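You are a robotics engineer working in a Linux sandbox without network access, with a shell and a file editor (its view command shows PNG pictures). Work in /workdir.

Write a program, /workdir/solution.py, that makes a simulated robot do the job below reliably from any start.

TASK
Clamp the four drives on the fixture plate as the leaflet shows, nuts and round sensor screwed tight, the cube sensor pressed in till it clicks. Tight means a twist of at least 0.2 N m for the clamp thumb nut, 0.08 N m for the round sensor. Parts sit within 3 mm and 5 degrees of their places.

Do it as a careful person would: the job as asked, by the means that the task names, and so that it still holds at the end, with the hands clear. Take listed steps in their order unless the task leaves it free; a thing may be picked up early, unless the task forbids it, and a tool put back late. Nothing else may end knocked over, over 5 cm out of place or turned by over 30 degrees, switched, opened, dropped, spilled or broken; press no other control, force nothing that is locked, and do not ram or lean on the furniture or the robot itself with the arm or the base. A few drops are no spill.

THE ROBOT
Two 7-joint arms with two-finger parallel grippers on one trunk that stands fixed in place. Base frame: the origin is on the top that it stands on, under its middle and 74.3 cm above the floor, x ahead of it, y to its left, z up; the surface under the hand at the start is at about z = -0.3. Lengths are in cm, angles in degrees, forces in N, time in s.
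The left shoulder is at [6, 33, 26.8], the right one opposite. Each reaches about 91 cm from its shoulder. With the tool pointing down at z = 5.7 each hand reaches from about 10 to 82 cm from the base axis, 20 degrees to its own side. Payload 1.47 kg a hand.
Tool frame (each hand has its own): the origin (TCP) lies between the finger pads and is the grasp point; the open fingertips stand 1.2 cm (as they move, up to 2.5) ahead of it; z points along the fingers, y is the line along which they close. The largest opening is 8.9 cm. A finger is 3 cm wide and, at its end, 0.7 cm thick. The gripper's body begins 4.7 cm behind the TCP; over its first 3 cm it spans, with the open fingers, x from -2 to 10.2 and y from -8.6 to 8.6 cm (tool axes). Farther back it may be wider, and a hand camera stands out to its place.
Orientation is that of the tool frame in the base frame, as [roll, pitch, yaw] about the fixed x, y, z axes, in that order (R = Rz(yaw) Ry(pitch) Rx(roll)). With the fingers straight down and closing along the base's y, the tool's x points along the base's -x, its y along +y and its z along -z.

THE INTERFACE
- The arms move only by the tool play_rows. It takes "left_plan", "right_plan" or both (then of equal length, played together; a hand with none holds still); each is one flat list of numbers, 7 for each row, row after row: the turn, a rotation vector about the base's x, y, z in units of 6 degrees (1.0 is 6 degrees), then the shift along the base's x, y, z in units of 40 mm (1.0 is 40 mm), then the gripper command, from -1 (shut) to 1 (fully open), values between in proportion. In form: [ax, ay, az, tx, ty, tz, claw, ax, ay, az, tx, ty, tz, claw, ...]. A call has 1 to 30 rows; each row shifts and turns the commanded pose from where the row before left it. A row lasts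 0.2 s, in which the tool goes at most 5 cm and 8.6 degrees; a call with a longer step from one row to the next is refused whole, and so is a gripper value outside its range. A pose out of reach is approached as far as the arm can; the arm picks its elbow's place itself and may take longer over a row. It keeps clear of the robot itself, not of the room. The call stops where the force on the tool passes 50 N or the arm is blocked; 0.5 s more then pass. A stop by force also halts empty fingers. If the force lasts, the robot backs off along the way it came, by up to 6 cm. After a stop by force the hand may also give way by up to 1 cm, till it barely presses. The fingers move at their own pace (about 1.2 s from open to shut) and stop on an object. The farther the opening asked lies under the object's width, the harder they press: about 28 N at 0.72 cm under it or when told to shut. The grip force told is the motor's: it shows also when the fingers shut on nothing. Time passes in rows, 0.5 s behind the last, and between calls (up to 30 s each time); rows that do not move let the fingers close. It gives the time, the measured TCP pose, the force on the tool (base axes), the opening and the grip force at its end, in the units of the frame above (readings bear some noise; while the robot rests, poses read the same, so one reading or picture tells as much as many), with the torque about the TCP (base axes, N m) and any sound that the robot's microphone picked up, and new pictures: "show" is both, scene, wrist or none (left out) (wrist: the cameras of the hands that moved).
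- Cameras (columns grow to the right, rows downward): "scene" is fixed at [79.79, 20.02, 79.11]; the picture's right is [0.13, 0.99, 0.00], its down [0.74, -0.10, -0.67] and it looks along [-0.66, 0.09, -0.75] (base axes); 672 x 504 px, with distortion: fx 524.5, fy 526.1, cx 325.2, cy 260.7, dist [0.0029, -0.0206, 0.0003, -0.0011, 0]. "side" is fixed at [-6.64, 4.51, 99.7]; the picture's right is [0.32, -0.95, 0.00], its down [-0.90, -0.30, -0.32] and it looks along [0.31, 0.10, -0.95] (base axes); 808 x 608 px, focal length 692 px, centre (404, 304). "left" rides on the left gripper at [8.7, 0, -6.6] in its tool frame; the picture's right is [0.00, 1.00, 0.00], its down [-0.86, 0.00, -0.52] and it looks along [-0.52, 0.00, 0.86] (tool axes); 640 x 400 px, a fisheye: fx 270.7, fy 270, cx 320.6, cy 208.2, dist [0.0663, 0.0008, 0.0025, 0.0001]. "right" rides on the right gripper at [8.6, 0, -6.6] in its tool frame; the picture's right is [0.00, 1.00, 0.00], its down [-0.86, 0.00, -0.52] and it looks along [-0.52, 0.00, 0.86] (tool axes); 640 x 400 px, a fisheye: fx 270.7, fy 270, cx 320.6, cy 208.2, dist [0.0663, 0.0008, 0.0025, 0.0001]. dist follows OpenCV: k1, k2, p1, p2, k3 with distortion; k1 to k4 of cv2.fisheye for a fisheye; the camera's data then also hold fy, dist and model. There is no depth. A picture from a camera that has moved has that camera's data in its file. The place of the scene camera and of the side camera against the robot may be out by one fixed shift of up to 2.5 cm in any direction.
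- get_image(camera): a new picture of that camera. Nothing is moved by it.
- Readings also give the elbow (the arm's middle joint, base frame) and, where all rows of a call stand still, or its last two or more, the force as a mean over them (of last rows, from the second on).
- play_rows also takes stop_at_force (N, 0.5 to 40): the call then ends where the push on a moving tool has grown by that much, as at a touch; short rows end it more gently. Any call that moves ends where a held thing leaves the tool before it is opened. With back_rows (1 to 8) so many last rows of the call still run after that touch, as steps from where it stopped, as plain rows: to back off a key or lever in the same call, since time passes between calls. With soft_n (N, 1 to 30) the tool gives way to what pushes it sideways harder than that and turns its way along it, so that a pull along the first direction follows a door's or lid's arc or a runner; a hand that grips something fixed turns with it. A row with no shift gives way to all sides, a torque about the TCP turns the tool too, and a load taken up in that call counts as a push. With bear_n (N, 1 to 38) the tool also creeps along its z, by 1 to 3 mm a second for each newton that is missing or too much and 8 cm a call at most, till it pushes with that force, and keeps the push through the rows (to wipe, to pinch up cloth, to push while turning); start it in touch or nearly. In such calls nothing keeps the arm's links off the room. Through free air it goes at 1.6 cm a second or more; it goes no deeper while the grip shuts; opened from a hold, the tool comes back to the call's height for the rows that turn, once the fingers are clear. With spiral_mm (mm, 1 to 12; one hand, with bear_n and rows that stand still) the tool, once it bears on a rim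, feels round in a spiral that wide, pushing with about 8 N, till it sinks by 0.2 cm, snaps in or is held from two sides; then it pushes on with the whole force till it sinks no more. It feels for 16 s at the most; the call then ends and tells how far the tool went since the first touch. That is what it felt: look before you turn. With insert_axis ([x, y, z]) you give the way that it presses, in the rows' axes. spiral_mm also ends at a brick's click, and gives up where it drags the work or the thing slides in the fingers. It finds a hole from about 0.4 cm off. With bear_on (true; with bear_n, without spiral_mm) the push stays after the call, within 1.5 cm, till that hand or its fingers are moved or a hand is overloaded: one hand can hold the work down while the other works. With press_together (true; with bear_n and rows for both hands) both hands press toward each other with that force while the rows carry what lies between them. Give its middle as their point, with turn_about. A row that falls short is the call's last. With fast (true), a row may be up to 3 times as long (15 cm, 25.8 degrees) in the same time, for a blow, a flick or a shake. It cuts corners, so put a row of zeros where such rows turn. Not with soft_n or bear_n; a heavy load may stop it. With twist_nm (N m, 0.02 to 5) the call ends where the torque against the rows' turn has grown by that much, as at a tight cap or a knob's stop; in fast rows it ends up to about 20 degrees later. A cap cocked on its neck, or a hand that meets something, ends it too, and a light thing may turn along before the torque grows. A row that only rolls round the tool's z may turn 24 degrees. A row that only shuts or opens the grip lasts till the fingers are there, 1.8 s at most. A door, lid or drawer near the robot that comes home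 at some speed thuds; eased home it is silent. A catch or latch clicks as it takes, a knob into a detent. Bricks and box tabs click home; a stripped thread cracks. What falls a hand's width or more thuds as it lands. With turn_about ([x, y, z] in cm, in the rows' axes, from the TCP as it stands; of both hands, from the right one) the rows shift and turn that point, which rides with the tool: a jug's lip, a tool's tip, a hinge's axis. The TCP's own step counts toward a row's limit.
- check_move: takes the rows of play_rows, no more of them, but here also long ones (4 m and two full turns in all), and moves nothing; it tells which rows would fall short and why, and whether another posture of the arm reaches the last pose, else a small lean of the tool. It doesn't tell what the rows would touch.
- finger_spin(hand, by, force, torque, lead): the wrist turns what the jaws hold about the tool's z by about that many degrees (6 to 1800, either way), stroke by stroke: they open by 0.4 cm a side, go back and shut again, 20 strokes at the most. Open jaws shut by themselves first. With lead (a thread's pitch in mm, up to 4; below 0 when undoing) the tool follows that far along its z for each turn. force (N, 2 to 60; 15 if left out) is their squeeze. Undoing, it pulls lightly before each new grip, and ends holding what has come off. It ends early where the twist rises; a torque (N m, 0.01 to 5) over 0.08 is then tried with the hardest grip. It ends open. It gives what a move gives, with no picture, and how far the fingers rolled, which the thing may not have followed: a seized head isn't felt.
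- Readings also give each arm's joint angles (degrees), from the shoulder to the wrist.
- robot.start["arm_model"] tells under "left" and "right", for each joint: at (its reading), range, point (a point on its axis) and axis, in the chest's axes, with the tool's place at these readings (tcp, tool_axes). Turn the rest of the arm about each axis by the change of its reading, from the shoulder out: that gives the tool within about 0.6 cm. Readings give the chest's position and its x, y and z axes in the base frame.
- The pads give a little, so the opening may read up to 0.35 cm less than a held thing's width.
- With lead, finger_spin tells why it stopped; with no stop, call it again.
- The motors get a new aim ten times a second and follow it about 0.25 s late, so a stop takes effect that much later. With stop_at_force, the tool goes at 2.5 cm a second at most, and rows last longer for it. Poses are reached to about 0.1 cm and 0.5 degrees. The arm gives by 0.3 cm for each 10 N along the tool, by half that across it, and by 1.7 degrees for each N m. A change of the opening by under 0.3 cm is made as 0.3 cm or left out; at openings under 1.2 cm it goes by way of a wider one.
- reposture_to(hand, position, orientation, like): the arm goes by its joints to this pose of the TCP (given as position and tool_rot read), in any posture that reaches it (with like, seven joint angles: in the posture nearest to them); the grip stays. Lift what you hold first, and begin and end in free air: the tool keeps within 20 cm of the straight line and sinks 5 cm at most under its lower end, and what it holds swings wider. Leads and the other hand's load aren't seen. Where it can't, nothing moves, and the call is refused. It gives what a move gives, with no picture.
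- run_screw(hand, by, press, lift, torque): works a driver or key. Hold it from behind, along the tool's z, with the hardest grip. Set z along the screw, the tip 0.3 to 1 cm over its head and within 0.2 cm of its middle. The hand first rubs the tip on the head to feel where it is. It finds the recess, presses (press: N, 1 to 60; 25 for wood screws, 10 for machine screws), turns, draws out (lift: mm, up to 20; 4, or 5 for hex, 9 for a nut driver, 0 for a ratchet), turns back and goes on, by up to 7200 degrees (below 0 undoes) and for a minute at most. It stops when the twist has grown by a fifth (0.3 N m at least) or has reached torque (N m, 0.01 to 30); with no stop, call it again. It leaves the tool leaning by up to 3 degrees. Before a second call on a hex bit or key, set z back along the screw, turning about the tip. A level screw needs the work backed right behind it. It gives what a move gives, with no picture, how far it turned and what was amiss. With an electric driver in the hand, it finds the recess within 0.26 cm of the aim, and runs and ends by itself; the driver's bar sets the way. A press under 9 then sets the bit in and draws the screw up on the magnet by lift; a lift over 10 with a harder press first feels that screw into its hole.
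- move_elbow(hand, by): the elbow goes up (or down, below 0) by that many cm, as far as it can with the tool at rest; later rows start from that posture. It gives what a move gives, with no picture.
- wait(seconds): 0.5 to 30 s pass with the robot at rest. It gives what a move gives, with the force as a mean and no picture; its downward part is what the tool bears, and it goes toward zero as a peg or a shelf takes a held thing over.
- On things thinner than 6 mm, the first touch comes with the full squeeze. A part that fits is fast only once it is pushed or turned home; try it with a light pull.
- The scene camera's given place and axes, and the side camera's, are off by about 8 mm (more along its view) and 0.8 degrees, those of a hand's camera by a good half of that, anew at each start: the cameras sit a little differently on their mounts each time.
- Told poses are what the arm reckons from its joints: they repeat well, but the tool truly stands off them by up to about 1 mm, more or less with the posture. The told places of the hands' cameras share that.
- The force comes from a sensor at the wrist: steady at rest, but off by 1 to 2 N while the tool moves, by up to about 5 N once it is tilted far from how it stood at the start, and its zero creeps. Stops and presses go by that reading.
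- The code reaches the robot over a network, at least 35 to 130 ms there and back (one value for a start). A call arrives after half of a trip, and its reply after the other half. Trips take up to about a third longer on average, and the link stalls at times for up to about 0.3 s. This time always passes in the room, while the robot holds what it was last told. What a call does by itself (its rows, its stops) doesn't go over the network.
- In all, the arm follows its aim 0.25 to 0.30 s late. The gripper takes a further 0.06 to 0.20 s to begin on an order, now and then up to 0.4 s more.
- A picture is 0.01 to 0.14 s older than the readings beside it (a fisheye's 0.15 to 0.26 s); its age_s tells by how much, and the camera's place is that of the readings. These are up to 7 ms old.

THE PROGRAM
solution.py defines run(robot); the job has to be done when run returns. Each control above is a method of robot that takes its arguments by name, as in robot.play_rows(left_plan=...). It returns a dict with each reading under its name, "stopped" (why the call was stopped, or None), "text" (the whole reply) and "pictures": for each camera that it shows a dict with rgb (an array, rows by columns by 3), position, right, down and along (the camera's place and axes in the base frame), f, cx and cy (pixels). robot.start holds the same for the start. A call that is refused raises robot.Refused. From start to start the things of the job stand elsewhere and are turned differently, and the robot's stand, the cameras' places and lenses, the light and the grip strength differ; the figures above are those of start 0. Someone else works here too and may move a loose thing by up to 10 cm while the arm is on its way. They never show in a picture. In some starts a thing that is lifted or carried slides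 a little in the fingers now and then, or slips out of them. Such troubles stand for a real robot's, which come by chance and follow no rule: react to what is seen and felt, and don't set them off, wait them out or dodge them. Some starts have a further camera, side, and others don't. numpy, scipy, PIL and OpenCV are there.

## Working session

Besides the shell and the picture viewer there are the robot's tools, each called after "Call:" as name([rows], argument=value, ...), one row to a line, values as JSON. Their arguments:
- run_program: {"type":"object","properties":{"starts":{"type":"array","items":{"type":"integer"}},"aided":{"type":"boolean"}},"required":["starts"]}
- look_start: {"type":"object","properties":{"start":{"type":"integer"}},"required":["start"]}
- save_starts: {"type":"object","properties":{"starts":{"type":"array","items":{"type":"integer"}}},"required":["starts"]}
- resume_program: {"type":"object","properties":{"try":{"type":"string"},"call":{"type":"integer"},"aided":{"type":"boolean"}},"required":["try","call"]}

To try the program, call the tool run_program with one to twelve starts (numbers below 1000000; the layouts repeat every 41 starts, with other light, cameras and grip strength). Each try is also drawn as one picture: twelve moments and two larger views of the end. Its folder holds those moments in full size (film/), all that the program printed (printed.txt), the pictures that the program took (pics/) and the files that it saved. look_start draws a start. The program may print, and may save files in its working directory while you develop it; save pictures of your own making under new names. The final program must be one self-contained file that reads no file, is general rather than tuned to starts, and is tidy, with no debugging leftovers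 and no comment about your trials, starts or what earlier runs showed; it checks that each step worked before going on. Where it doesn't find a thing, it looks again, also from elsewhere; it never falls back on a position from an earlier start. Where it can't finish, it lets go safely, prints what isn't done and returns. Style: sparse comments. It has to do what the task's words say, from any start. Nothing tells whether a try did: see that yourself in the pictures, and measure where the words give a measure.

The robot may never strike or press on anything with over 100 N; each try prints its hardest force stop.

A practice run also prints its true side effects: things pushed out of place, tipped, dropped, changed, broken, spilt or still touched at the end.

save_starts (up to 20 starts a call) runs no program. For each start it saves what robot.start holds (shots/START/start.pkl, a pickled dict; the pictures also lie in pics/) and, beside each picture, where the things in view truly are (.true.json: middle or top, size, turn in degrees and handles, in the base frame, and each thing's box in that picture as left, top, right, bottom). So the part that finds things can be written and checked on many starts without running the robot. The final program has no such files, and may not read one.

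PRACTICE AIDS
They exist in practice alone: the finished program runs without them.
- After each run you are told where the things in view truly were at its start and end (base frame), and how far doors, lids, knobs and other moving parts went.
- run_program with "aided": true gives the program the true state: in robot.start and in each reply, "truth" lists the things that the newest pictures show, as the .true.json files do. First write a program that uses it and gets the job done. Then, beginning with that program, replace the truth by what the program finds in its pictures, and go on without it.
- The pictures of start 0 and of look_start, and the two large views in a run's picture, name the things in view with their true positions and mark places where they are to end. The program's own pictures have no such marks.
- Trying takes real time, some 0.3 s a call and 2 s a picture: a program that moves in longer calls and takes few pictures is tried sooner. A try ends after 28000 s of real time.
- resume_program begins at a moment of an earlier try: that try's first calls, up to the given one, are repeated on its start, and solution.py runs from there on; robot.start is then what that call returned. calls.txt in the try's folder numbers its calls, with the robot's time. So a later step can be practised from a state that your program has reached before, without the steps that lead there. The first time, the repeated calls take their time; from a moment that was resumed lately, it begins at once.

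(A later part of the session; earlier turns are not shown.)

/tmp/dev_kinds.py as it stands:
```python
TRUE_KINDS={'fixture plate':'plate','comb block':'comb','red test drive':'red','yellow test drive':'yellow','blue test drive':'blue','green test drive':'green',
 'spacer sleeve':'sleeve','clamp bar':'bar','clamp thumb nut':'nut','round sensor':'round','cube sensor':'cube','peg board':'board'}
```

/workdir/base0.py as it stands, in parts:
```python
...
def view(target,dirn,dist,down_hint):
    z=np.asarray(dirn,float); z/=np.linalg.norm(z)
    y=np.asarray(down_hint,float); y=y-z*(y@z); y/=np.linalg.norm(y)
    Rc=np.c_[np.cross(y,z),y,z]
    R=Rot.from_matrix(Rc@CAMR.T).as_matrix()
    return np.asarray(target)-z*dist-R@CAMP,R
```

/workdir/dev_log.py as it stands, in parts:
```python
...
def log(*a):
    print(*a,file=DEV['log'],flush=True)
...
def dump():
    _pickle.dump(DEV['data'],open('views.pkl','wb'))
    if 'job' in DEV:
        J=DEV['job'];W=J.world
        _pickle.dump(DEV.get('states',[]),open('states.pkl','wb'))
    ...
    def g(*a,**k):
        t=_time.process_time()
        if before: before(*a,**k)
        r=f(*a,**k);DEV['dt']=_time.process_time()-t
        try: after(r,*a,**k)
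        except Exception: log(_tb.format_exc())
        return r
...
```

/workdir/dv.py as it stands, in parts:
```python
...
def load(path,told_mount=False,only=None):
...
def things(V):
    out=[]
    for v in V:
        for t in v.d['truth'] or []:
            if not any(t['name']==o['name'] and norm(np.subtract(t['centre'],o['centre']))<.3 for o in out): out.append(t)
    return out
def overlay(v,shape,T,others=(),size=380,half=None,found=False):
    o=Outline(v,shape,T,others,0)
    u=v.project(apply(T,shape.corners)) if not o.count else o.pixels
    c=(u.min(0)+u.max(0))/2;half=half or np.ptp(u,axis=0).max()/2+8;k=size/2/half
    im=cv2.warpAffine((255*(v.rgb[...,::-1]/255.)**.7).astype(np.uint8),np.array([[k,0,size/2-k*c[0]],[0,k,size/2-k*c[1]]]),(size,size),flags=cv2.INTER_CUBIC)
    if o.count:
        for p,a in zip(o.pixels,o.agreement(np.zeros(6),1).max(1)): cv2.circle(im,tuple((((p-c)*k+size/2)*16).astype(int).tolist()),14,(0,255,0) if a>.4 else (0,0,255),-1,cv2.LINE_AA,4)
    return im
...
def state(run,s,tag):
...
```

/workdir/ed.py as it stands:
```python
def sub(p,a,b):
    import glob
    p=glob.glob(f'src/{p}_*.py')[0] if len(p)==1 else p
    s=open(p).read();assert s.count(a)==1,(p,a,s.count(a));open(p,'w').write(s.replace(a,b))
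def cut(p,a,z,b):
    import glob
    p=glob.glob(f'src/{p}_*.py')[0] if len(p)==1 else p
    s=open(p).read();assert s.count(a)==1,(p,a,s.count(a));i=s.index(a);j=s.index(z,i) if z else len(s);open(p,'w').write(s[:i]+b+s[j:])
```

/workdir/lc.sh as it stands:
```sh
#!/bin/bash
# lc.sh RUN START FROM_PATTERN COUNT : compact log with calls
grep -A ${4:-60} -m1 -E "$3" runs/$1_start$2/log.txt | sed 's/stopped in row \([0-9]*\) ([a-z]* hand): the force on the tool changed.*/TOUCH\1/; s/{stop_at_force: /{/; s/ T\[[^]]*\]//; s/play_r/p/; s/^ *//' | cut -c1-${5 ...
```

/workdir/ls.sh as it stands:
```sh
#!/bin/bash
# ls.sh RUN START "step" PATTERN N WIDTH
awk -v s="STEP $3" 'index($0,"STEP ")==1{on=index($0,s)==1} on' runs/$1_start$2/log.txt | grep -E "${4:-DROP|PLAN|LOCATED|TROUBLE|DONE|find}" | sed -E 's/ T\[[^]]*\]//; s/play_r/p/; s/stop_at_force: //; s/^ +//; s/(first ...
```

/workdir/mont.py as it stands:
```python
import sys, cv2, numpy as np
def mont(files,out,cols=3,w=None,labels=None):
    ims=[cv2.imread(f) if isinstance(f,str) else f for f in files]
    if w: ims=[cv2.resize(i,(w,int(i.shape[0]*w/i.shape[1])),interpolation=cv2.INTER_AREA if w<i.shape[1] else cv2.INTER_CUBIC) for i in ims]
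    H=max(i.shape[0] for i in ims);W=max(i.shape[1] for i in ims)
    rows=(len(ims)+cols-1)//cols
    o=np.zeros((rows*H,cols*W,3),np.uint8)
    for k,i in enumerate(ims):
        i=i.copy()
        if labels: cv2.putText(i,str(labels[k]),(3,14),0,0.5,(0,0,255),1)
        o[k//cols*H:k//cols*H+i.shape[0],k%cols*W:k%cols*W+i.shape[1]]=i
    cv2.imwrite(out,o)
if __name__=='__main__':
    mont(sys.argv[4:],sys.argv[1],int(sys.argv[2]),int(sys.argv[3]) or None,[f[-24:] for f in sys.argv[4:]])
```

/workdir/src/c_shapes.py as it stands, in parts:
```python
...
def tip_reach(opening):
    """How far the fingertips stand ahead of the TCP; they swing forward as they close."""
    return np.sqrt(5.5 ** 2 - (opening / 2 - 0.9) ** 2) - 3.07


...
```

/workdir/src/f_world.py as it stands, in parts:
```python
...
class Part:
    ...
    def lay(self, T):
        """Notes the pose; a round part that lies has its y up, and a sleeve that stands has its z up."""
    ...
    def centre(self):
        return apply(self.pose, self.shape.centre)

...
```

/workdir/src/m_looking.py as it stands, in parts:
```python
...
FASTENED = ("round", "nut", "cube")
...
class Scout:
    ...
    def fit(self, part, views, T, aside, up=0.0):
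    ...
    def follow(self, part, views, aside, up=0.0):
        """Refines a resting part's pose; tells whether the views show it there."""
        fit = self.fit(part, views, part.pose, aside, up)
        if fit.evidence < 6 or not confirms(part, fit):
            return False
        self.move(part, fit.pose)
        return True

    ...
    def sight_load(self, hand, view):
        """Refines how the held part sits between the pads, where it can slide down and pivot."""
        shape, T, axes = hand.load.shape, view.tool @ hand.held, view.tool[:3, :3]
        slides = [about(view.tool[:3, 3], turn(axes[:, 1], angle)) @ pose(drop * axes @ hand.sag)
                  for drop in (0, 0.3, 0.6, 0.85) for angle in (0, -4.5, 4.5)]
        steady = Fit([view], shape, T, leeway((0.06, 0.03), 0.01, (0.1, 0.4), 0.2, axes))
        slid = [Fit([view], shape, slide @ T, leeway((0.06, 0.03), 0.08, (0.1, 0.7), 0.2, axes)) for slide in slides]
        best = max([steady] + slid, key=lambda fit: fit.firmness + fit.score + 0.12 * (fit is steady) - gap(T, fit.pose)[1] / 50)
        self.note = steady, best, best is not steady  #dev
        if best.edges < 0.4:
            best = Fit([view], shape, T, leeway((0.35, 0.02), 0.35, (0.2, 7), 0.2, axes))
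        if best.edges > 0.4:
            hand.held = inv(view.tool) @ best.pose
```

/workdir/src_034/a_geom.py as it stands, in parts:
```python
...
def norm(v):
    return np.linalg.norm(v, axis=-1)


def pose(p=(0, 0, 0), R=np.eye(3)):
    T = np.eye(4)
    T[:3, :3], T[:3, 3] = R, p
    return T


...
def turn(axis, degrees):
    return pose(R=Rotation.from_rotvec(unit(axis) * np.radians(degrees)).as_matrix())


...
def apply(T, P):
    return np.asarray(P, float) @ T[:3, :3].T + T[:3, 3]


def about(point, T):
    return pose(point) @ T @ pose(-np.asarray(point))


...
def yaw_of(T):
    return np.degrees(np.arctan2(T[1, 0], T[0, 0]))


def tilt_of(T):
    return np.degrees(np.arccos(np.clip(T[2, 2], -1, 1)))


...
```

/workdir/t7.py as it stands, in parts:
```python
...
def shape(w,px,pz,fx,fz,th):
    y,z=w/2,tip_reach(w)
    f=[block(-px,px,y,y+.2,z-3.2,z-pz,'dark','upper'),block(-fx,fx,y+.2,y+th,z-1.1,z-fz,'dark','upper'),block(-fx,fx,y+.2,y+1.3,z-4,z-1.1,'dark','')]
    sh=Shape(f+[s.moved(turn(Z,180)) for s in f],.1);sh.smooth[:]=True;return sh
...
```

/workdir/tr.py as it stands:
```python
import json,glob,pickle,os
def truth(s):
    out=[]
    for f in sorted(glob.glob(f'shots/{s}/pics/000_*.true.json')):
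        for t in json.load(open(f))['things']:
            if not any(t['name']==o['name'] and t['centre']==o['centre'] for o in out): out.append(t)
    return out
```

```bash
cd /workdir; cp -r src src_035; grep -l "leant\|hardest press" runs/035*/log.txt; grep -h "^END" runs/035*/log.txt | tr '\n' ';'; echo; ./ls.sh 035 83 "red" "PLAN|LOCATED|TROUBLE|DONE|find|load|offered|fit v[0-9]+ red drive . 0.1 " 70 175; ./ls.sh 035 83 "first comb" "DONE|comb . 0.1 |offered"; ./ls.sh 035 83 "second comb" "DONE|comb . 0.1 |offered"
```

```text
END t 1334.0 real 2208 MB 422;END t 1312.9 real 1858 MB 476;END t 1475.8 real 2267 MB 361;END t 1248.6 real 2041 MB 327;END t 1302.0 real 2067 MB 359;END t 1479.5 real 2326 MB 381;END t 1619.4 real 2549 MB 477;END t 1498.3 real 2297 MB 392;END t 1401.5 real 2211 MB 373;END t 1273.8 real 2063 MB 419;END t 1286.0 real 2119 MB 363;END t 1480.6 real 2394 MB 368;
PLAN red drive sweep 0 ('right', 'cost 2.1', 'open 1.35', 'seat', array([18.81, 12.04, 1.9 ])) 1s
load v41 close e0.53 n82 wide e0.53 by [-0.08 0.02 0. ] 0.3 off[-0.12 -0.2 2.14] yaw0.7 tilt0.3/3
load v42 close e0.55 n105 wide e0.62 SLID by [ 0.31 0.09 -0.03] 3.9 off[-0.16 -0.6 2.23] yaw1.3 tilt4.0/12
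TROUBLE the red drive does not go into its seat
load v43 close e0.61 n102 wide e0.61 by [-0.03 -0.02 -0. ] 0.4 off[-0.83 0.06 2.32] yaw1.3 tilt0.5/16
TROUBLE something is in the way of the red drive
TROUBLE the right arm finds no way to [45. 25. 21.]
TROUBLE the right arm finds no way to [45. 25. 21.]
TROUBLE the right arm finds no way to [45. 26. 21.]
load v44 close e0.56 n102 wide e0.56 by [-0.06 -0.03 -0. ] 0.2 off[-0.29 0.66 2.31] yaw-0.1 tilt0.2/12
load v45 close e0.60 n102 wide e0.60 by [-0.02 0.01 -0. ] 0.2 off[-0.15 0.2 2.29] yaw-0.1 tilt0.0/6
TROUBLE the red drive slipped out of the fingers
find red drive True ([0.93, 0.66, 0.59], [0.84, 0.84, 0.84, 0.83, 0.83]) s0.83 10s
LOCATED red drive [46.82 26.85 0.14] off[ 0.02 -0.05 -0.06] yaw16.6 tilt91.3/90
PLAN red drive sweep 0 ('left', 'cost 1.5', 'open 8.20', 'bench', array([42.57, 26.95, 4.8 ])) 2s
load v52 close e0.69 n130 wide e0.69 by [-0.1 0.03 0.04] 0.3 off[-0.05 0.01 -0.18] yaw-0.1 tilt89.9/90
load v53 close e0.75 n129 wide e0.75 by [-0.06 -0.01 0.03] 0.1 off[-0.02 -0.01 -0.24] yaw-0.1 tilt89.9/90
offered [-0.04 0.05 -0.16]
fit v55 red drive 2 0.1 e0.62 p0.97 s0.60 n203 moved [-0.01 0.06 -0.21] off[-0.01 -0.04 -0.31] yaw-0.0 tilt89.9/90
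PLAN red drive sweep 0 ('left', 'cost 1.5', 'open 1.89', 'bench', array([45.6, 25.2, -0.2])) 1s
load v58 close e0.83 n93 wide e0.83 by [-0.06 -0.01 -0.01] 0.3 off[-0.03 -0.08 -0.17] yaw-0.2 tilt0.2/0
load v59 close e0.87 n93 wide e0.87 by [-0.02 0.01 -0. ] 0.2 off[-0.03 -0.06 -0.08] yaw-0.3 tilt0.4/0
offered [ 0. 0.03 -0.04]
fit v61 red drive 2 0.1 e0.79 p0.98 s0.78 n181 moved [-0.07 0.06 -0.06] off[-0.07 0.06 -0.16] yaw-0.2 tilt0.7/0
PLAN red drive sweep 0 ('left', 'cost 2.1', 'open 1.35', 'seat', array([18.99, 11.95, 1.9 ])) 1s
load v64 close e0.73 n100 wide e0.73 by [-0.01 -0.02 -0.01] 0.5 off[ 0.09 0.11 -0.09] yaw-0.4 tilt0.4/0
load v65 close e0.80 n100 wide e0.80 by [ 0.01 -0.01 -0. ] 0.1 off[ 0.12 0.2 -0.11] yaw-0.3 tilt0.3/1
offered [-0.07 -0.14 0.85]
fit v67 red drive 2 0.1 e0.78 p0.97 s0.76 n202 moved [-0.16 -0.09 0.66] off[-0.07 0.1 -0.04] yaw0.6 tilt7.9/8
TROUBLE the red drive is not seen in its seat
LOCATED red drive [18.87 11.92 6.1 ] off[-0.03 0.02 -0. ] yaw0.4 tilt8.1/8
PLAN red drive sweep 0 ('left', 'cost 4.2', 'open 1.35', 'seat', array([18.98, 12.02, 1.9 ])) 0s
load v74 close e0.73 n82 wide e0.73 by [-0.07 0.03 0. ] 0.1 off[-0.03 0.11 0.01] yaw-0.5 tilt0.3/1
load v75 close e0.78 n82 wide e0.78 by [-0.06 -0.02 0. ] 0.2 off[0.02 0.1 0.03] yaw0.1 tilt0.1/0
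offered [-0.08 -0.16 0.92]
fit v77 red drive 2 0.1 e0.78 p0.97 s0.76 n210 moved [-0.1 -0.11 0.75] off[-0.04 0.05 -0.06] yaw0.3 tilt8.6/9
TROUBLE the red drive is not seen in its seat
LOCATED red drive [18.92 11.86 6.18] off[ 0.02 -0.04 -0.02] yaw-0.0 tilt8.7/9
PLAN red drive sweep 0 ('left', 'cost 2.1', 'open 1.35', 'seat', array([18.97, 12.01, 1.9 ])) 1s
TROUBLE the red drive slipped out of the fingers
LOCATED red drive [19.27 11.37 6.15] off[-0.03 -0.03 -0.05] yaw-0.3 tilt8.4/9
PLAN red drive sweep 0 ('left', 'cost 4.5', 'open 1.35', 'seat', array([18.96, 12. , 1.9 ])) 1s
load v90 close e0.71 n90 wide e0.71 by [ 0.08 -0.02 -0. ] 0.0 off[ 0.08 0.18 -0.07] yaw0.3 tilt0.1/0
load v91 close e0.78 n91 wide e0.78 by [0.01 0.03 0. ] 0.4 off[ 0.07 0.17 -0.03] yaw-0.2 tilt0.2/0
offered [-0.08 -0.37 0.28]
fit v93 red drive 2 0.1 e0.77 p0.98 s0.76 n195 moved [-0.12 -0.23 0.61] off[-0.07 0.02 -0.1 ] yaw0.1 tilt8.0/8
TROUBLE the red drive is not seen in its seat
LOCATED red drive [18.88 11.74 6.03] off[-0.02 -0.06 -0.07] yaw-0.1 tilt171.9/8
PLAN red drive sweep 0 ('left', 'cost 2.0', 'open 1.89', 'bench', array([42.65, 22.17, 4.8 ])) 0s
TROUBLE the fingers do not get round the red drive
LOCATED red drive [18.89 11.68 6.08] off[-0.01 -0.02 -0.02] yaw0.1 tilt8.1/8
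PLAN red drive sweep 0 ('left', 'cost 6.6', 'open 1.35', 'seat', array([19. , 12. , 1.9])) 1s
load v114 close e0.71 n74 wide e0.71 by [-0.11 0.03 -0.01] 0.5 off[ 0.02 0.2 -0.03] yaw-0.2 tilt0.4/1
load v115 close e0.76 n75 wide e0.76 by [-0.02 -0.01 -0. ] 0.4 off[0.04 0.2 0.06] yaw0.4 tilt0.5/1
offered [-0.11 -0.28 0.4 ]
fit v117 red drive 2 0.1 e0.76 p0.98 s0.74 n197 moved [-0.11 -0.18 0.67] off[-0.05 0.05 -0.03] yaw0.5 tilt7.7/8
TROUBLE the red drive is not seen in its seat
LOCATED red drive [18.88 11.74 6.14] off[-0.02 -0.06 0.04] yaw0.2 tilt7.9/8
PLAN red drive sweep 0 ('left', 'cost 6.6', 'open 1.35', 'seat', array([18.97, 12.02, 1.9 ])) 1s
load v124 close e0.86 n69 wide e0.86 by [ 0.02 0.05 -0. ] 0.1 off[-0.01 -0.05 -0.11] yaw-0.4 tilt0.1/0
load v125 close e0.85 n69 wide e0.85 by [ 0.03 -0.03 -0. ] 0.1 off[ 0.02 -0.04 -0.09] yaw-0.3 tilt0.1/0
offered [-0.03 -0.23 0.26]
fit v127 red drive 2 0.1 e0.80 p0.99 s0.79 n191 moved [-0. 0.07 0.66] off[ 0.01 -0.03 -0.14] yaw-0.0 tilt8.3/9
TROUBLE the red drive is not seen in its seat
LOCATED red drive [19.04 12.03 6.14] off[ 0.04 -0.07 -0.06] yaw0.0 tilt8.3/9
PLAN red drive sweep 0 ('left', 'cost 6.6', 'open 1.35', 'seat', array([18.96, 12.01, 1.9 ])) 1s
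load v134 close e0.78 n60 wide e0.78 by [-0.09 0.01 -0. ] 0.3 off[ 0.03 -0.03 -0.15] yaw-0.3 tilt0.5/0
load v135 close e0.76 n57 wide e0.76 by [-0.07 0.02 -0. ] 0.2 off[-0.07 -0.13 -0.18] yaw-0.4 tilt0.4/0
offered [-0.13 -0.02 1.03]
fit v137 red drive 2 0.1 e0.78 p0.98 s0.76 n190 moved [0.05 0.27 0.71] off[ 0.02 0. -0.1 ] yaw-0.2 tilt9.4/9
offered [ 0.03 -0.05 0.1 ]
fit v32 comb 2 0.1 e0.57 p0.97 s0.55 n392 moved [ 0.1 -0.03 0.16] off[ 0.04 -0.03 0.05] yaw-0.3 tilt0.9/0
DONE comb [ 0.11 -0.1 0. ]
offered [0.09 0.08 0.04]
fit v38 comb 2 0.1 e0.60 p0.98 s0.59 n390 moved [0.2 0.06 0.16] off[-0.02 0.06 0.05] yaw0.2 tilt0.8/0
DONE comb [ 0.21 -0.1 0.4 ]
```

```bash
cd /workdir; ./ls.sh 035 89 "red" "PLAN|LOCATE|TROUBLE|DONE|find|load|offered|fit v[0-9]+ red drive " 50 165
```

```text
PLAN red drive sweep 0 ('left', 'cost 4.2', 'open 1.35', 'seat', array([26.94, 19.9 , 1.33])) 0s
fit v34 red drive 1 0.25 e0.95 p0.99 s0.94 n59 moved [ 0.03 -0.01 -0. ] off[0.08 0.01 0.03] yaw-0.3 tilt0.0/0
fit v35 red drive 1 0.25 e0.92 p0.95 s0.88 n85 moved [ 0. 0.06 -0. ] off[0.08 0.07 0.02] yaw-0.3 tilt0.0/0
fit v35 red drive 2 0.08 e0.87 p0.99 s0.86 n144 moved [-0. -0.01 -0. ] off[0.08 0.05 0.02] yaw-0.3 tilt0.0/0
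TROUBLE the red drive slipped out of the fingers
LOCATE red drive
fit v39 red drive 4 0.25 e0.85 p0.86 s0.74 n212 moved [-0.05 0.01 0.04] off[ 0.03 -0.03 0.06] yaw-0.6 tilt0.1/0
fit v39 red drive 4 0.25 e0.09 p0.12 s0.01 n271 moved [-0.23 -0.16 0.09] off[ 6.01 -15.86 1.61] yaw89.5 tilt4.7/0
fit v39 red drive 4 0.25 e0.09 p0.11 s0.01 n312 moved [-0.25 -0.04 0.16] off[ 5.99 -15.74 2.69] yaw89.6 tilt2.3/0
LOCATED red drive [20.72 35.56 3.36] off[ 0.02 -0.04 0.06] yaw-0.6 tilt0.1/0
PLAN red drive sweep 0 ('left', 'cost 2.1', 'open 1.35', 'seat', array([26.94, 19.9 , 1.33])) 1s
fit v40 red drive 1 0.25 e0.94 p0.99 s0.92 n70 moved [ 0.01 0.02 -0.06] off[ 0.03 -0.02 0. ] yaw-0.8 tilt0.2/0
fit v41 red drive 1 0.25 e0.88 p0.94 s0.83 n94 moved [0.02 0.01 0. ] off[ 0.05 -0.01 0.03] yaw-0.5 tilt0.0/0
fit v41 red drive 2 0.08 e0.88 p0.98 s0.86 n165 moved [-0. -0.01 -0. ] off[ 0.05 -0.02 0.03] yaw-0.5 tilt0.0/0
load v42 close e0.64 n99 wide e0.64 by [-0.11 0.01 -0.01] 0.1 off[ 0.15 -0.05 0.16] yaw0.2 tilt0.1/0
load v43 close e0.69 n98 wide e0.69 by [ 0.02 0.03 -0. ] 0.1 off[ 0.21 -0.01 0.04] yaw-0.3 tilt0.1/0
offered [ 0.04 -0.02 0.1 ]
fit v45 red drive 2 0.1 e0.77 p0.83 s0.63 n197 moved [0.03 0.02 0.01] off[0.23 0.01 0.04] yaw-0.1 tilt0.7/0
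DONE red drive [0.03 0.01 0.22]
```

```bash
cd /workdir; ./lc.sh 035 83 "^STEP red" 42 150 | grep -v "^fit" | sed -n 5,40p; cat > t82.py <<'E'
from dv import *
W,H,V=load('runs/035_start83',True,lambda k,d,D:k in(41,42,43,69))
ims=[v.rgb[:,140:500,::-1] for v in V if v]
cv2.imwrite('v/a.png',np.hstack(ims))
E
python3 t82.py
```

```text
#223 478.8 l repost  p[14.56,80.75,41.37] r[174.1,3.9,25.6] F[0.0,0.0,0.4] w3.24/0.1 q[-76,12,-5,70,1,105,-55] d5 
#224 482.6 r repost  p[48.38,-41.42,44.73] r[178.3,-1.6,-61.2] F[0.1,-0.4,0.4] w1.31/0.0 q[-23,-4,12,85,-1,99,50] d1 
#225 484.9 r repost  p[35.4,-4.48,25.44] r[156.0,25.1,-31.1] F[0.2,-0.7,0.3] w1.31/0.0 q[13,15,27,96,7,102,66] d1 
#226 486.4 r repost  p[30.62,25.83,21.16] r[179.5,15.1,-9.1] F[0.4,1.4,0.5] w1.31/0.0 q[46,43,28,62,-4,82,78] d1 
#230 492.9 r p19 {5.0} p[30.51,25.88,11.91] r[-179.8,14.9,-8.9] F[-0.2,-0.7,0.3] w1.31/0.1  
#233 496.6 r p9 {5.0} p[30.55,25.8,7.91] r[-179.8,14.9,-8.9] F[-0.3,-0.2,0.6] w1.31/0.0  
#234 498.0 r p1  p[30.46,25.85,7.94] r[-179.8,14.9,-8.9] F[-0.3,-0.4,0.7] w0.69/27.9  
#235 499.8 r p6 {38} p[30.49,25.91,10.54] r[-179.8,14.9,-8.9] F[-0.1,-0.6,-0.3] w0.69/27.3  
#236 501.8 r p7  p[30.43,25.81,21.45] r[-180.0,15.0,-8.9] F[-0.1,-0.4,-0.3] w0.69/28.0  
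#237 504.1 r repost  p[29.14,17.72,23.47] r[179.1,5.3,38.4] F[-0.1,-0.4,-0.1] w0.69/28.2 q[54,22,13,87,-3,77,29] d0 
#238 506.2 r repost  p[19.14,12.56,21.35] r[179.8,14.9,62.4] F[0.1,-0.4,-0.1] w0.69/27.4 q[60,14,15,101,-1,80,12] d1 
load v41 close e0.53 n82 wide e0.53  by [-0.08  0.02  0.  ] 0.3 off[-0.12 -0.2   2.14] yaw0.7 tilt0.3/3
#242 511.9 r p18 {5.0} p[19.28,12.5,12.26] r[-180.0,14.7,62.4] F[-0.4,-0.3,0.1] w0.69/27.9  
load v42 close e0.55 n105 wide e0.62 SLID by [ 0.31  0.09 -0.03] 3.9 off[-0.16 -0.6   2.23] yaw1.3 tilt4.0/12
offer [19.16 12.51  9.42]
#245 515.1 r p1 {8} p[19.15,12.5,12.24] r[179.7,18.5,61.6] F[0.7,0.4,-0.1] w0.69/27.6  
#246 516.1 r p12 {4} p[19.14,12.51,12.22] r[179.8,18.6,61.6] F[-0.1,-0.5,0.8] w0.69/27.9  TOUCH2
#247 517.1 r p2 {10} p[19.11,12.56,12.81] r[179.8,18.7,61.6] F[-0.2,-0.3,-0.2] w0.69/27.4  
#248 518.0 r p1 {8} p[19.22,12.45,12.78] r[179.8,18.7,61.5] F[-0.2,-0.2,0.0] w0.69/27.7  
#249 519.3 r p14 {4} p[19.23,12.48,12.3] r[179.8,18.6,61.6] F[-0.4,-0.6,0.9] w0.69/27.4  TOUCH4
#250 520.4 r p2 {10} p[19.23,12.42,12.91] r[179.8,18.7,61.6] F[-0.5,-0.4,-0.1] w0.69/27.8  
#251 521.4 r p1 {8} p[19.01,12.54,12.87] r[179.8,18.7,61.6] F[0.0,-0.3,0.2] w0.69/27.9  
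#252 523.0 r p14 {7} p[19.02,12.58,12.29] r[179.8,18.6,61.6] F[0.1,-0.6,1.4] w0.69/27.3  TOUCH5
#253 524.0 r p2 {10} p[19.01,12.55,12.92] r[179.8,18.7,61.5] F[-0.3,-0.4,-0.3] w0.69/27.7  
#254 525.0 r p1 {8} p[19.17,12.55,12.86] r[179.8,18.7,61.5] F[-0.1,-0.2,-0.1] w0.69/27.3  
#255 526.4 r p14 {7} p[19.18,12.66,12.27] r[179.8,18.6,61.6] F[-0.3,-0.9,0.7] w0.69/27.5  TOUCH4
#256 527.5 r p2 {10} p[19.16,12.62,12.9] r[179.8,18.6,61.6] F[-0.2,-0.1,-0.1] w0.69/27.5  
#257 528.4 r p1 {8} p[19.18,12.47,12.87] r[179.8,18.7,61.0] F[0.0,-0.5,-0.4] w0.69/26.8  
#258 530.0 r p14 {7} p[19.16,12.53,12.25] r[179.8,18.7,61.1] F[-0.5,-0.9,0.9] w0.69/27.8  TOUCH5
#259 531.1 r p2 {10} p[19.16,12.39,12.84] r[179.8,18.7,61.1] F[0.0,-0.4,-0.2] w0.69/27.1  
#260 531.9 r p1 {8} p[19.06,12.4,12.82] r[179.8,18.7,61.6] F[-0.3,-0.2,-0.3] w0.69/27.4  
#261 533.5 r p14 {7} p[19.09,12.42,12.23] r[179.8,18.6,61.5] F[-0.3,-0.7,1.1] w0.69/27.5  TOUCH5
#262 534.8 r p3 {10} p[19.09,12.34,12.87] r[179.8,18.6,61.6] F[0.1,0.0,-0.2] w0.69/27.4  
#263 535.8 r p1 {8} p[19.22,12.33,12.81] r[179.8,18.7,61.5] F[-0.2,-0.4,0.0] w0.69/27.7  
```

View /workdir/v/a.png

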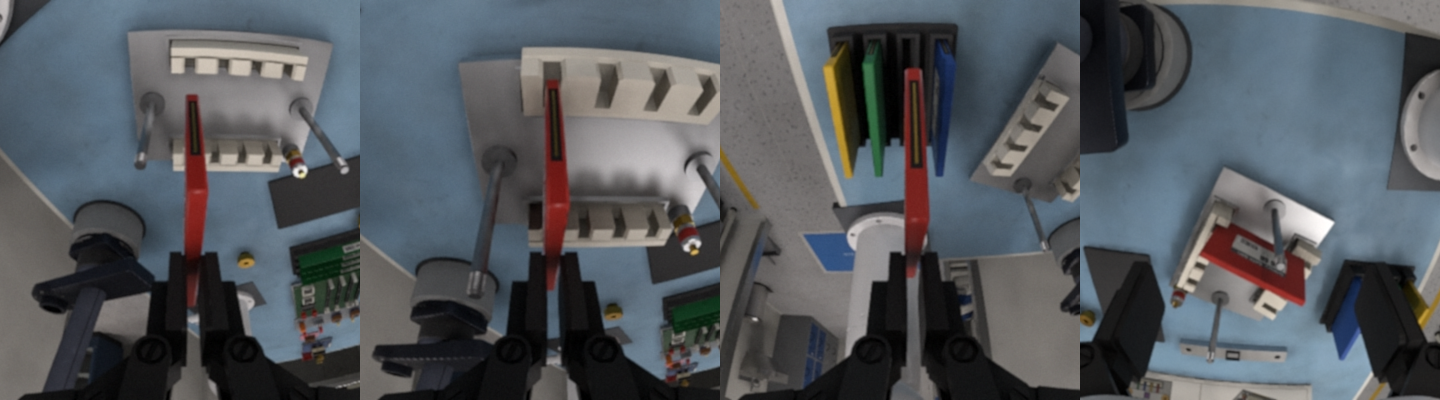

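```bash
cd /workdir; export OMP_NUM_THREADS=1; K=drive,comb,bar,sleeve,nut,round,cube; (python3 t83.py 0 $K > /tmp/b0 & python3 t83.py 1 $K >/tmp/b1; wait); cat /tmp/b0 /tmp/b1 | sort > /tmp/before
cat > /tmp/e.py <<'E'
from ed import *
sub('m',"""        slides = [about(view.tool[:3, 3], turn(axes[:, 1], angle)) @ pose(drop * axes @ hand.sag)
                  for drop in (0, 0.3, 0.6, 0.85) for angle in (0, -4.5, 4.5)]
""","""        overlap = tip_reach(hand.opening) - apply(hand.held, shape.corners)[:, 2].min()
        slides = [about(view.tool[:3, 3], turn(axes[:, 1], angle)) @ pose(drop * axes @ hand.sag)
                  for drop in np.arange(0, np.clip(overlap - 0.6, 1.0, 2.5), 0.29) for angle in (0, -4.5, 4.5)]
""")
E
PYTHONPATH=. python3 /tmp/e.py; (python3 t83.py 0 $K > /tmp/a0 & python3 t83.py 1 $K >/tmp/a1; wait); cat /tmp/a0 /tmp/a1 | sort > /tmp/after; wc -l /tmp/before /tmp/after; awk '$5>0.42' /tmp/before | grep _start; echo; awk '$5>0.42' /tmp/after | grep _start; grep -v _start /tmp/after
```

```text
  78 /tmp/before
  77 /tmp/after
 155 total
023_start14 39 round err 0.51 was 0.38 tilt 0.4/1 e0.53/0.53
023_start16 7 round err 0.55 was 0.52 tilt 90.3/90 e0.49/0.49
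023_start19 18 round err 0.68 was 0.68 tilt 0.1/2 e0.30/0.30
023_start20 7 round err 0.45 was 0.43 tilt 0.4/1 e0.49/0.49
023_start3 7 round err 0.63 was 0.63 tilt 0.2/4 e0.28/0.28
023_start4 7 round err 0.46 was 0.35 tilt 1.7/5 e0.34/0.45
031_start38 111 blue err 1.69 was 2.12 tilt 84.4/1 e0.58/0.68
031_start45 146 sleeve err 1.96 was 2.19 tilt 5.1/0 e0.37/0.37
035_start83 41 red err 2.15 was 2.12 tilt 0.3/3 e0.53/0.53
035_start93 96 cube err 0.43 was 0.35 tilt 1.7/4 e0.66/0.72

023_start14 39 round err 0.51 was 0.38 tilt 0.4/1 e0.53/0.53
023_start16 7 round err 0.55 was 0.52 tilt 90.3/90 e0.49/0.49
023_start19 18 round err 0.68 was 0.68 tilt 0.1/2 e0.30/0.30
023_start20 7 round err 0.45 was 0.43 tilt 0.4/1 e0.49/0.49
023_start3 7 round err 0.63 was 0.63 tilt 0.2/4 e0.28/0.28
023_start4 7 round err 0.46 was 0.35 tilt 1.7/5 e0.34/0.45
031_start38 111 blue err 1.69 was 2.12 tilt 84.4/1 e0.58/0.68
035_start93 96 cube err 0.43 was 0.35 tilt 1.7/4 e0.66/0.72
bar 49 [0.087 0.197] [0.132 0.509]
bar 54 [0.073 0.223] [0.12  0.547]
comb 75 [0.109 0.211] [0.17  0.434]
comb 78 [0.11  0.201] [0.175 0.46 ]
cube 71 [0.148 0.209] [0.239 0.862]
cube 72 [0.161 0.227] [0.256 0.871]
drive 127 [0.098 0.276] [0.157 0.519]
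drive 129 [0.113 0.3  ] [0.193 0.579]
nut 80 [0.119 0.464] [0.197 0.828]
nut 84 [0.117 0.483] [0.219 0.847]
round 107 [0.111 0.355] [0.198 1.764]
round 97 [0.109 0.29 ] [0.242 1.864]
sleeve 62 [0.121 0.285] [0.195 0.708]
sleeve 67 [0.113 0.287] [0.205 0.664]
```

```bash
cd /workdir; cat > loc.py <<'E'
from dv import *
import re
def cases(pats,half=None,keep=lambda *a:True):
    "yields path,J,step,views for each circle of a locate"
    P=sorted(p for a in pats for p in glob.glob('runs/'+a))
    for path in P if half is None else P[half::2]:
        if not os.path.exists(path+'/views.pkl'): continue
        D=pickle.load(open(path+'/views.pkl','rb'));n=0;N=[]
        for l in open(path+'/log.txt'):
            m=re.match(r'   #(\d+)',l)
            if m: n=int(m[1])
            if l.startswith('LOCATE '): N.append((n,l[7:-1]))
        for n,name in N:
            I=[i for i,d in enumerate(D) if d['n']>n+2][:4];I=[i for i in I if D[i]['opening']>8.5 and D[i]['tool'][2,3]<24]
            if len(I)<3 or D[I[0]]['tag']!=name or not keep(path,name,I[-1]): continue
            _,H,V=load(path,True,lambda i,d,D:i in I);V=[v for v in V if v]
            J,W,st=state(*path[5:].split('_start'),name)
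            for p in W.parts:
                p.pose=V[-1].d['parts'][p.name][1]
                if p.pose is not None: p.lay(p.pose)
            yield path[5:]+':%d'%I[-1],J,st,V
def truth_of(V,p,T=None):
    c=apply(p.pose if T is None else T,p.shape.centre);ts=[t for t in things(V) if TRUE_KINDS.get(t['name'])==p.kind]
    t=min(ts,key=lambda t:norm(c-t['centre']),default=None)
    return (norm(c-t['centre']),t) if t else (-1,None)
E
cat > t87.py <<'E'
from loc import *
R=[]
for tag,J,st,V in cases(['029*','03*'],int(sys.argv[1])):
    S=J.scout;S.follow(J.plate,V,.25)
    for p in S.built:
        if p.kind in FASTENED: continue
        f=S.fit(p,V,p.pose,.15,.3);e,t=truth_of(V,p)
        R.append((tag,p.name,f.edges,f.paint,f.evidence,norm(apply(f.pose,p.shape.centre)-p.centre),tilt_of(f.pose),e,norm(np.mean([v.eye for v in V],0)[:2]-p.centre[:2])))
pickle.dump(R,open('/tmp/r%s.pkl'%sys.argv[1],'wb'))
E
export OMP_NUM_THREADS=1; time (python3 t87.py 0 & python3 t87.py 1; wait); cat > /tmp/s.py <<'E'
import pickle,numpy as np
R=pickle.load(open('/tmp/r0.pkl','rb'))+pickle.load(open('/tmp/r1.pkl','rb'));np.set_printoptions(precision=2,suppress=True,linewidth=200)
for k in ('comb','drive','sleeve','bar'):
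    A=np.array([r[2:] for r in R if k in r[1]]);g=A[A[:,5]<.33];print(k,len(A),'good: e',np.sort(g[:,0])[:8],np.median(g[:,0]).round(2),'moved',np.sort(g[:,3])[-6:],'tilt',np.sort(g[:,4])[-4:])
    for r in [r for r in R if k in r[1] and 3>r[7]>=.33][::2][:9]: print('   ',r[:2],np.array(r[2:]))
E
python3 /tmp/s.py
```

```text
comb 299 good: e [0.13 0.15 0.16 0.16 0.16 0.17 0.39 0.41] 0.61 moved [0.45 0.45 0.46 0.46 0.51 0.56] tilt [3.9  4.04 5.1  5.31]
    ('031_start43:184', 'second comb') [  0.17   0.71 212.22   0.26   1.69   2.88  23.57]
    ('035_start83:49', 'second comb') [  0.26   0.96 408.34   0.34  10.13   0.82  21.01]
    ('035_start83:81', 'second comb') [  0.26   0.93 471.07   0.53   4.68   0.65   6.31]
    ('035_start83:111', 'second comb') [  0.28   0.98 341.82   0.38   2.97   0.56   6.37]
    ('035_start83:131', 'second comb') [  0.27   0.97 410.16   0.39   8.45   0.47   6.11]
drive 377 good: e [0.53 0.56 0.56 0.57 0.57 0.58 0.58 0.58] 0.74 moved [0.24 0.24 0.25 0.28 0.36 0.49] tilt [2.41 2.67 4.03 4.33]
    ('029_start27:97', 'red drive') [  0.67   0.87 208.14   0.76  19.23   0.82   3.99]
    ('029_start27:115', 'red drive') [  0.68   0.89 212.82   0.76  19.12   0.82   3.83]
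    ('029_start27:133', 'red drive') [  0.68   0.88 213.93   0.76  19.17   0.82   3.6 ]
    ('034_start80:85', 'green drive') [  0.67   0.85 238.61   1.    15.66   1.     4.1 ]
    ('034_start80:103', 'green drive') [  0.65   0.83 237.68   0.94  15.42   0.97   3.86]
    ('034_start80:143', 'green drive') [  0.77   0.92 206.65   0.81  15.22   0.84  21.25]
    ('034_start80:163', 'green drive') [  0.67   0.82 228.84   0.86  15.55   0.85   4.01]
sleeve 182 good: e [0.   0.   0.   0.   0.   0.08 0.08 0.08] 0.69 moved [0.34 0.4  0.41 0.5  0.52 0.55] tilt [2.69 3.09 3.65 8.  ]
    ('031_start36:106', 'second sleeve') [ 0.    0.    0.    0.    0.    0.34 54.79]
    ('031_start36:114', 'second sleeve') [ 0.    0.    0.    0.    0.    0.36 54.66]
bar 53 good: e [0.08 0.08 0.09 0.1  0.1  0.1  0.65 0.68] 0.75 moved [0.23 0.26 0.27 0.4  0.48 0.61] tilt [0.84 1.   1.02 1.58]
real	5m35.223s
user	9m6.260s
sys	0m2.421s
```

```bash
cd /workdir; cat > /tmp/s.py <<'E'
import pickle,numpy as np
R=pickle.load(open('/tmp/r0.pkl','rb'))+pickle.load(open('/tmp/r1.pkl','rb'));np.set_printoptions(precision=2,suppress=True,linewidth=200)
print(sorted({r[0] for r in R if r[2]<.36 and r[4]>15}))
for r in R:
    if r[7]<.33 and r[8]<30 and (r[5]>.3 or r[6]>3.5) and 'start43' not in r[0]: print('   ',r[:2],np.array(r[2:]))
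E
python3 /tmp/s.py; grep -h "fit v18[0-9] fixture" runs/031_start43/log.txt | head -3
```

```text
['031_start43:184', '031_start43:190', '031_start43:196', '031_start43:203', '031_start43:213', '031_start43:218', '031_start43:223', '031_start43:228', '035_start83:111', '035_start83:121', '035_start83:131', '035_start83:141', '035_start83:49', '035_start83:71', '035_start83:81', '035_start83:87']
    ('029_start27:58', 'first comb') [  0.59   0.91 495.56   0.31   1.16   0.12  22.89]
    ('029_start27:58', 'second comb') [  0.57   0.96 438.75   0.21   3.82   0.06  13.62]
    ('029_start27:97', 'second sleeve') [ 0.65  0.8  51.96  0.3   0.5   0.15  7.12]
    ('031_start39:50', 'first comb') [  0.65   0.83 310.22   0.24   3.9    0.19  12.97]
    ('031_start39:117', 'first comb') [  0.5    0.44 174.91   0.2    3.51   0.2   18.59]
    ('034_start75:80', 'first comb') [  0.52   0.86 192.79   0.46   2.57   0.17   9.78]
    ('034_start75:80', 'first sleeve') [ 0.72  0.95 40.14  0.33  1.51  0.11  2.93]
    ('035_start91:66', 'second comb') [  0.61   0.96 217.57   0.32   0.7    0.21  18.  ]
    ('035_start91:108', 'first comb') [  0.53   0.59 102.82   0.32   1.47   0.15  21.52]
    ('029_start28:86', 'second comb') [ 0.6   0.82 52.31  0.28  4.04  0.16 24.88]
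    ('029_start28:92', 'first comb') [  0.64   0.95 198.46   0.13   3.6    0.13  21.96]
    ('029_start28:92', 'first sleeve') [ 0.58  0.72 64.84  0.4   2.65  0.05 17.06]
    ('031_start34:166', 'second comb') [  0.69   0.87 198.45   0.23   3.54   0.15  12.79]
    ('031_start34:181', 'second comb') [  0.67   0.97 430.69   0.41   0.84   0.08  28.35]
    ('031_start34:183', 'second comb') [  0.67   0.97 427.47   0.43   0.83   0.09  28.34]
    ('031_start34:185', 'second comb') [  0.66   0.97 427.51   0.38   0.73   0.09  28.32]
    ('031_start34:187', 'second comb') [  0.67   0.97 412.04   0.31   0.96   0.1   28.32]
    ('031_start36:91', 'first comb') [  0.61   0.95 483.13   0.27   5.31   0.14  14.07]
    ('031_start38:108', 'first comb') [  0.52   0.74 357.26   0.19   5.1    0.04   4.61]
    ('031_start38:217', 'second sleeve') [ 0.55  0.83 29.    0.32  1.5   0.09 24.82]
    ('031_start40:96', 'first comb') [  0.63   0.85 249.58   0.46   2.19   0.07  13.76]
    ('034_start57:123', 'second comb') [ 0.61  0.88 78.62  0.45  1.45  0.06 24.16]
    ('034_start57:138', 'second comb') [ 0.56  0.86 78.06  0.34  1.6   0.05 24.15]
    ('034_start57:153', 'second comb') [ 0.57  0.89 79.82  0.45  1.87  0.06 24.2 ]
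    ('034_start80:85', 'second comb') [  0.64   0.82 199.72   0.16   3.62   0.16   4.66]
    ('034_start80:112', 'second sleeve') [ 0.63  0.86 65.31  0.32  1.18  0.05  7.25]
    ('035_start89:96', 'first comb') [ 0.47  0.32 65.85  0.33  1.75  0.19 28.21]
    ('035_start89:104', 'first sleeve') [ 0.7   0.92 68.23  0.16  3.65  0.14  0.56]
    ('035_start89:104', 'second sleeve') [ 0.67  0.8  25.25  0.34  1.49  0.19 14.96]
```

```bash
cd /workdir; grep -n -m3 -A8 "fit v184 " runs/031_start43/log.txt | cut -c1-170 | head -14; cat runs/031_start43/printed.txt | tail -12 | cut -c1-100; cat > t82.py <<'E'
from loc import *
for tag,J,st,V in cases(['031_start43'],None,lambda p,n,i:i==184):
    print([(t['name'],t['centre'],t['yaw']) for t in things(V) if 'plate' in t['name'] or 'bar' in t['name']],J.plate.centre,yaw_of(J.plate.pose))
    cv2.imwrite('v/a.png',np.hstack([overlay(v,J.scout.assembly,J.plate.pose,size=350) for v in V]))
E
python3 t82.py
```

```text
921:  fit v184 second thumb nut 4 0.25 e0.33 p0.67 s0.22 n152 moved [-0.59  0.42 -0.14] off[ 0.18 -0.56 -0.16] yaw46.0 tilt170.7/180
922:  fit v184 second thumb nut 4 0.25 e0.32 p0.66 s0.21 n152 moved [-0.54  0.48 -0.09] off[ 0.23 -0.56 -0.1 ] yaw51.7 tilt170.1/180
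923:  fit v184 second thumb nut 4 0.25 e0.12 p0.05 s0.01 n141 moved [0.39 0.7  0.25] off[ -0.54 -10.42   0.14] yaw-17.7 tilt0.6/2
924-  fit v184 second thumb nut 4 0.25 e0.10 p0.05 s0.00 n143 moved [-0.18 -0.16  0.11] off[ -1.11 -11.28   0.94] yaw-20.6 tilt7.2/2
925-  fit v184 board 4 0.25 e0.45 p0.83 s0.38 n489 moved [ 0.04  0.19 -0.01] off[-1.72 -0.07  0.03] yaw-0.2 tilt0.0/0
926-  find second thumb nut True ([0.83, 0.68, 0.52], [0.6, 0.31]) s0.60 1s
927-LOCATED second thumb nut [11.5  17.13  0.26] off[-0.   -0.07 -0.04] yaw-31.7 tilt179.9/180
928-PLAN second thumb nut sweep 30 ('right', 'cost 0.0', 'open 3.86', 'bench', array([16.8 , -5.05,  0.66])) 2s
929-   #916 1850.5 r play_r1  p[14.44,-80.89,41.35] r[173.2,0.9,-163.7] F[-0.8,-0.5,0.0] T[0.09,-0.14,-0.01] w3.89/0.1  
930-   #917 1853.4 l repost  p[36.35,33.11,37.42] r[-173.4,-0.1,127.9] F[0.2,0.5,-0.3] T[-0.09,0.05,-0.01] w8.87/0.1 q[-18,-29,11,118,8,96,119] d0 
931-   #918 1856.2 l repost  p[14.55,80.78,41.37] r[-173.1,-1.3,179.8] F[0.0,0.5,-0.5] T[-0.1,0.03,0.0] w8.87/0.1 q[-77,12,-3,70,0,105,100] d3 
FAILED the fingertips do not meet the first comb
FAILED the fingers did not close on the second thumb nut
FAILED something is in the way of the cube sensor
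Not done: first comb, red drive, yellow drive, blue drive, green drive, second thumb nut, cube senso
[('fixture plate', [34.9, 21.4, 5.2], -53.0), ('clamp bar', [35.0, 21.5, 9.6], -53.0)] [29.46  23.377  4.959] -88.34251011279017
```

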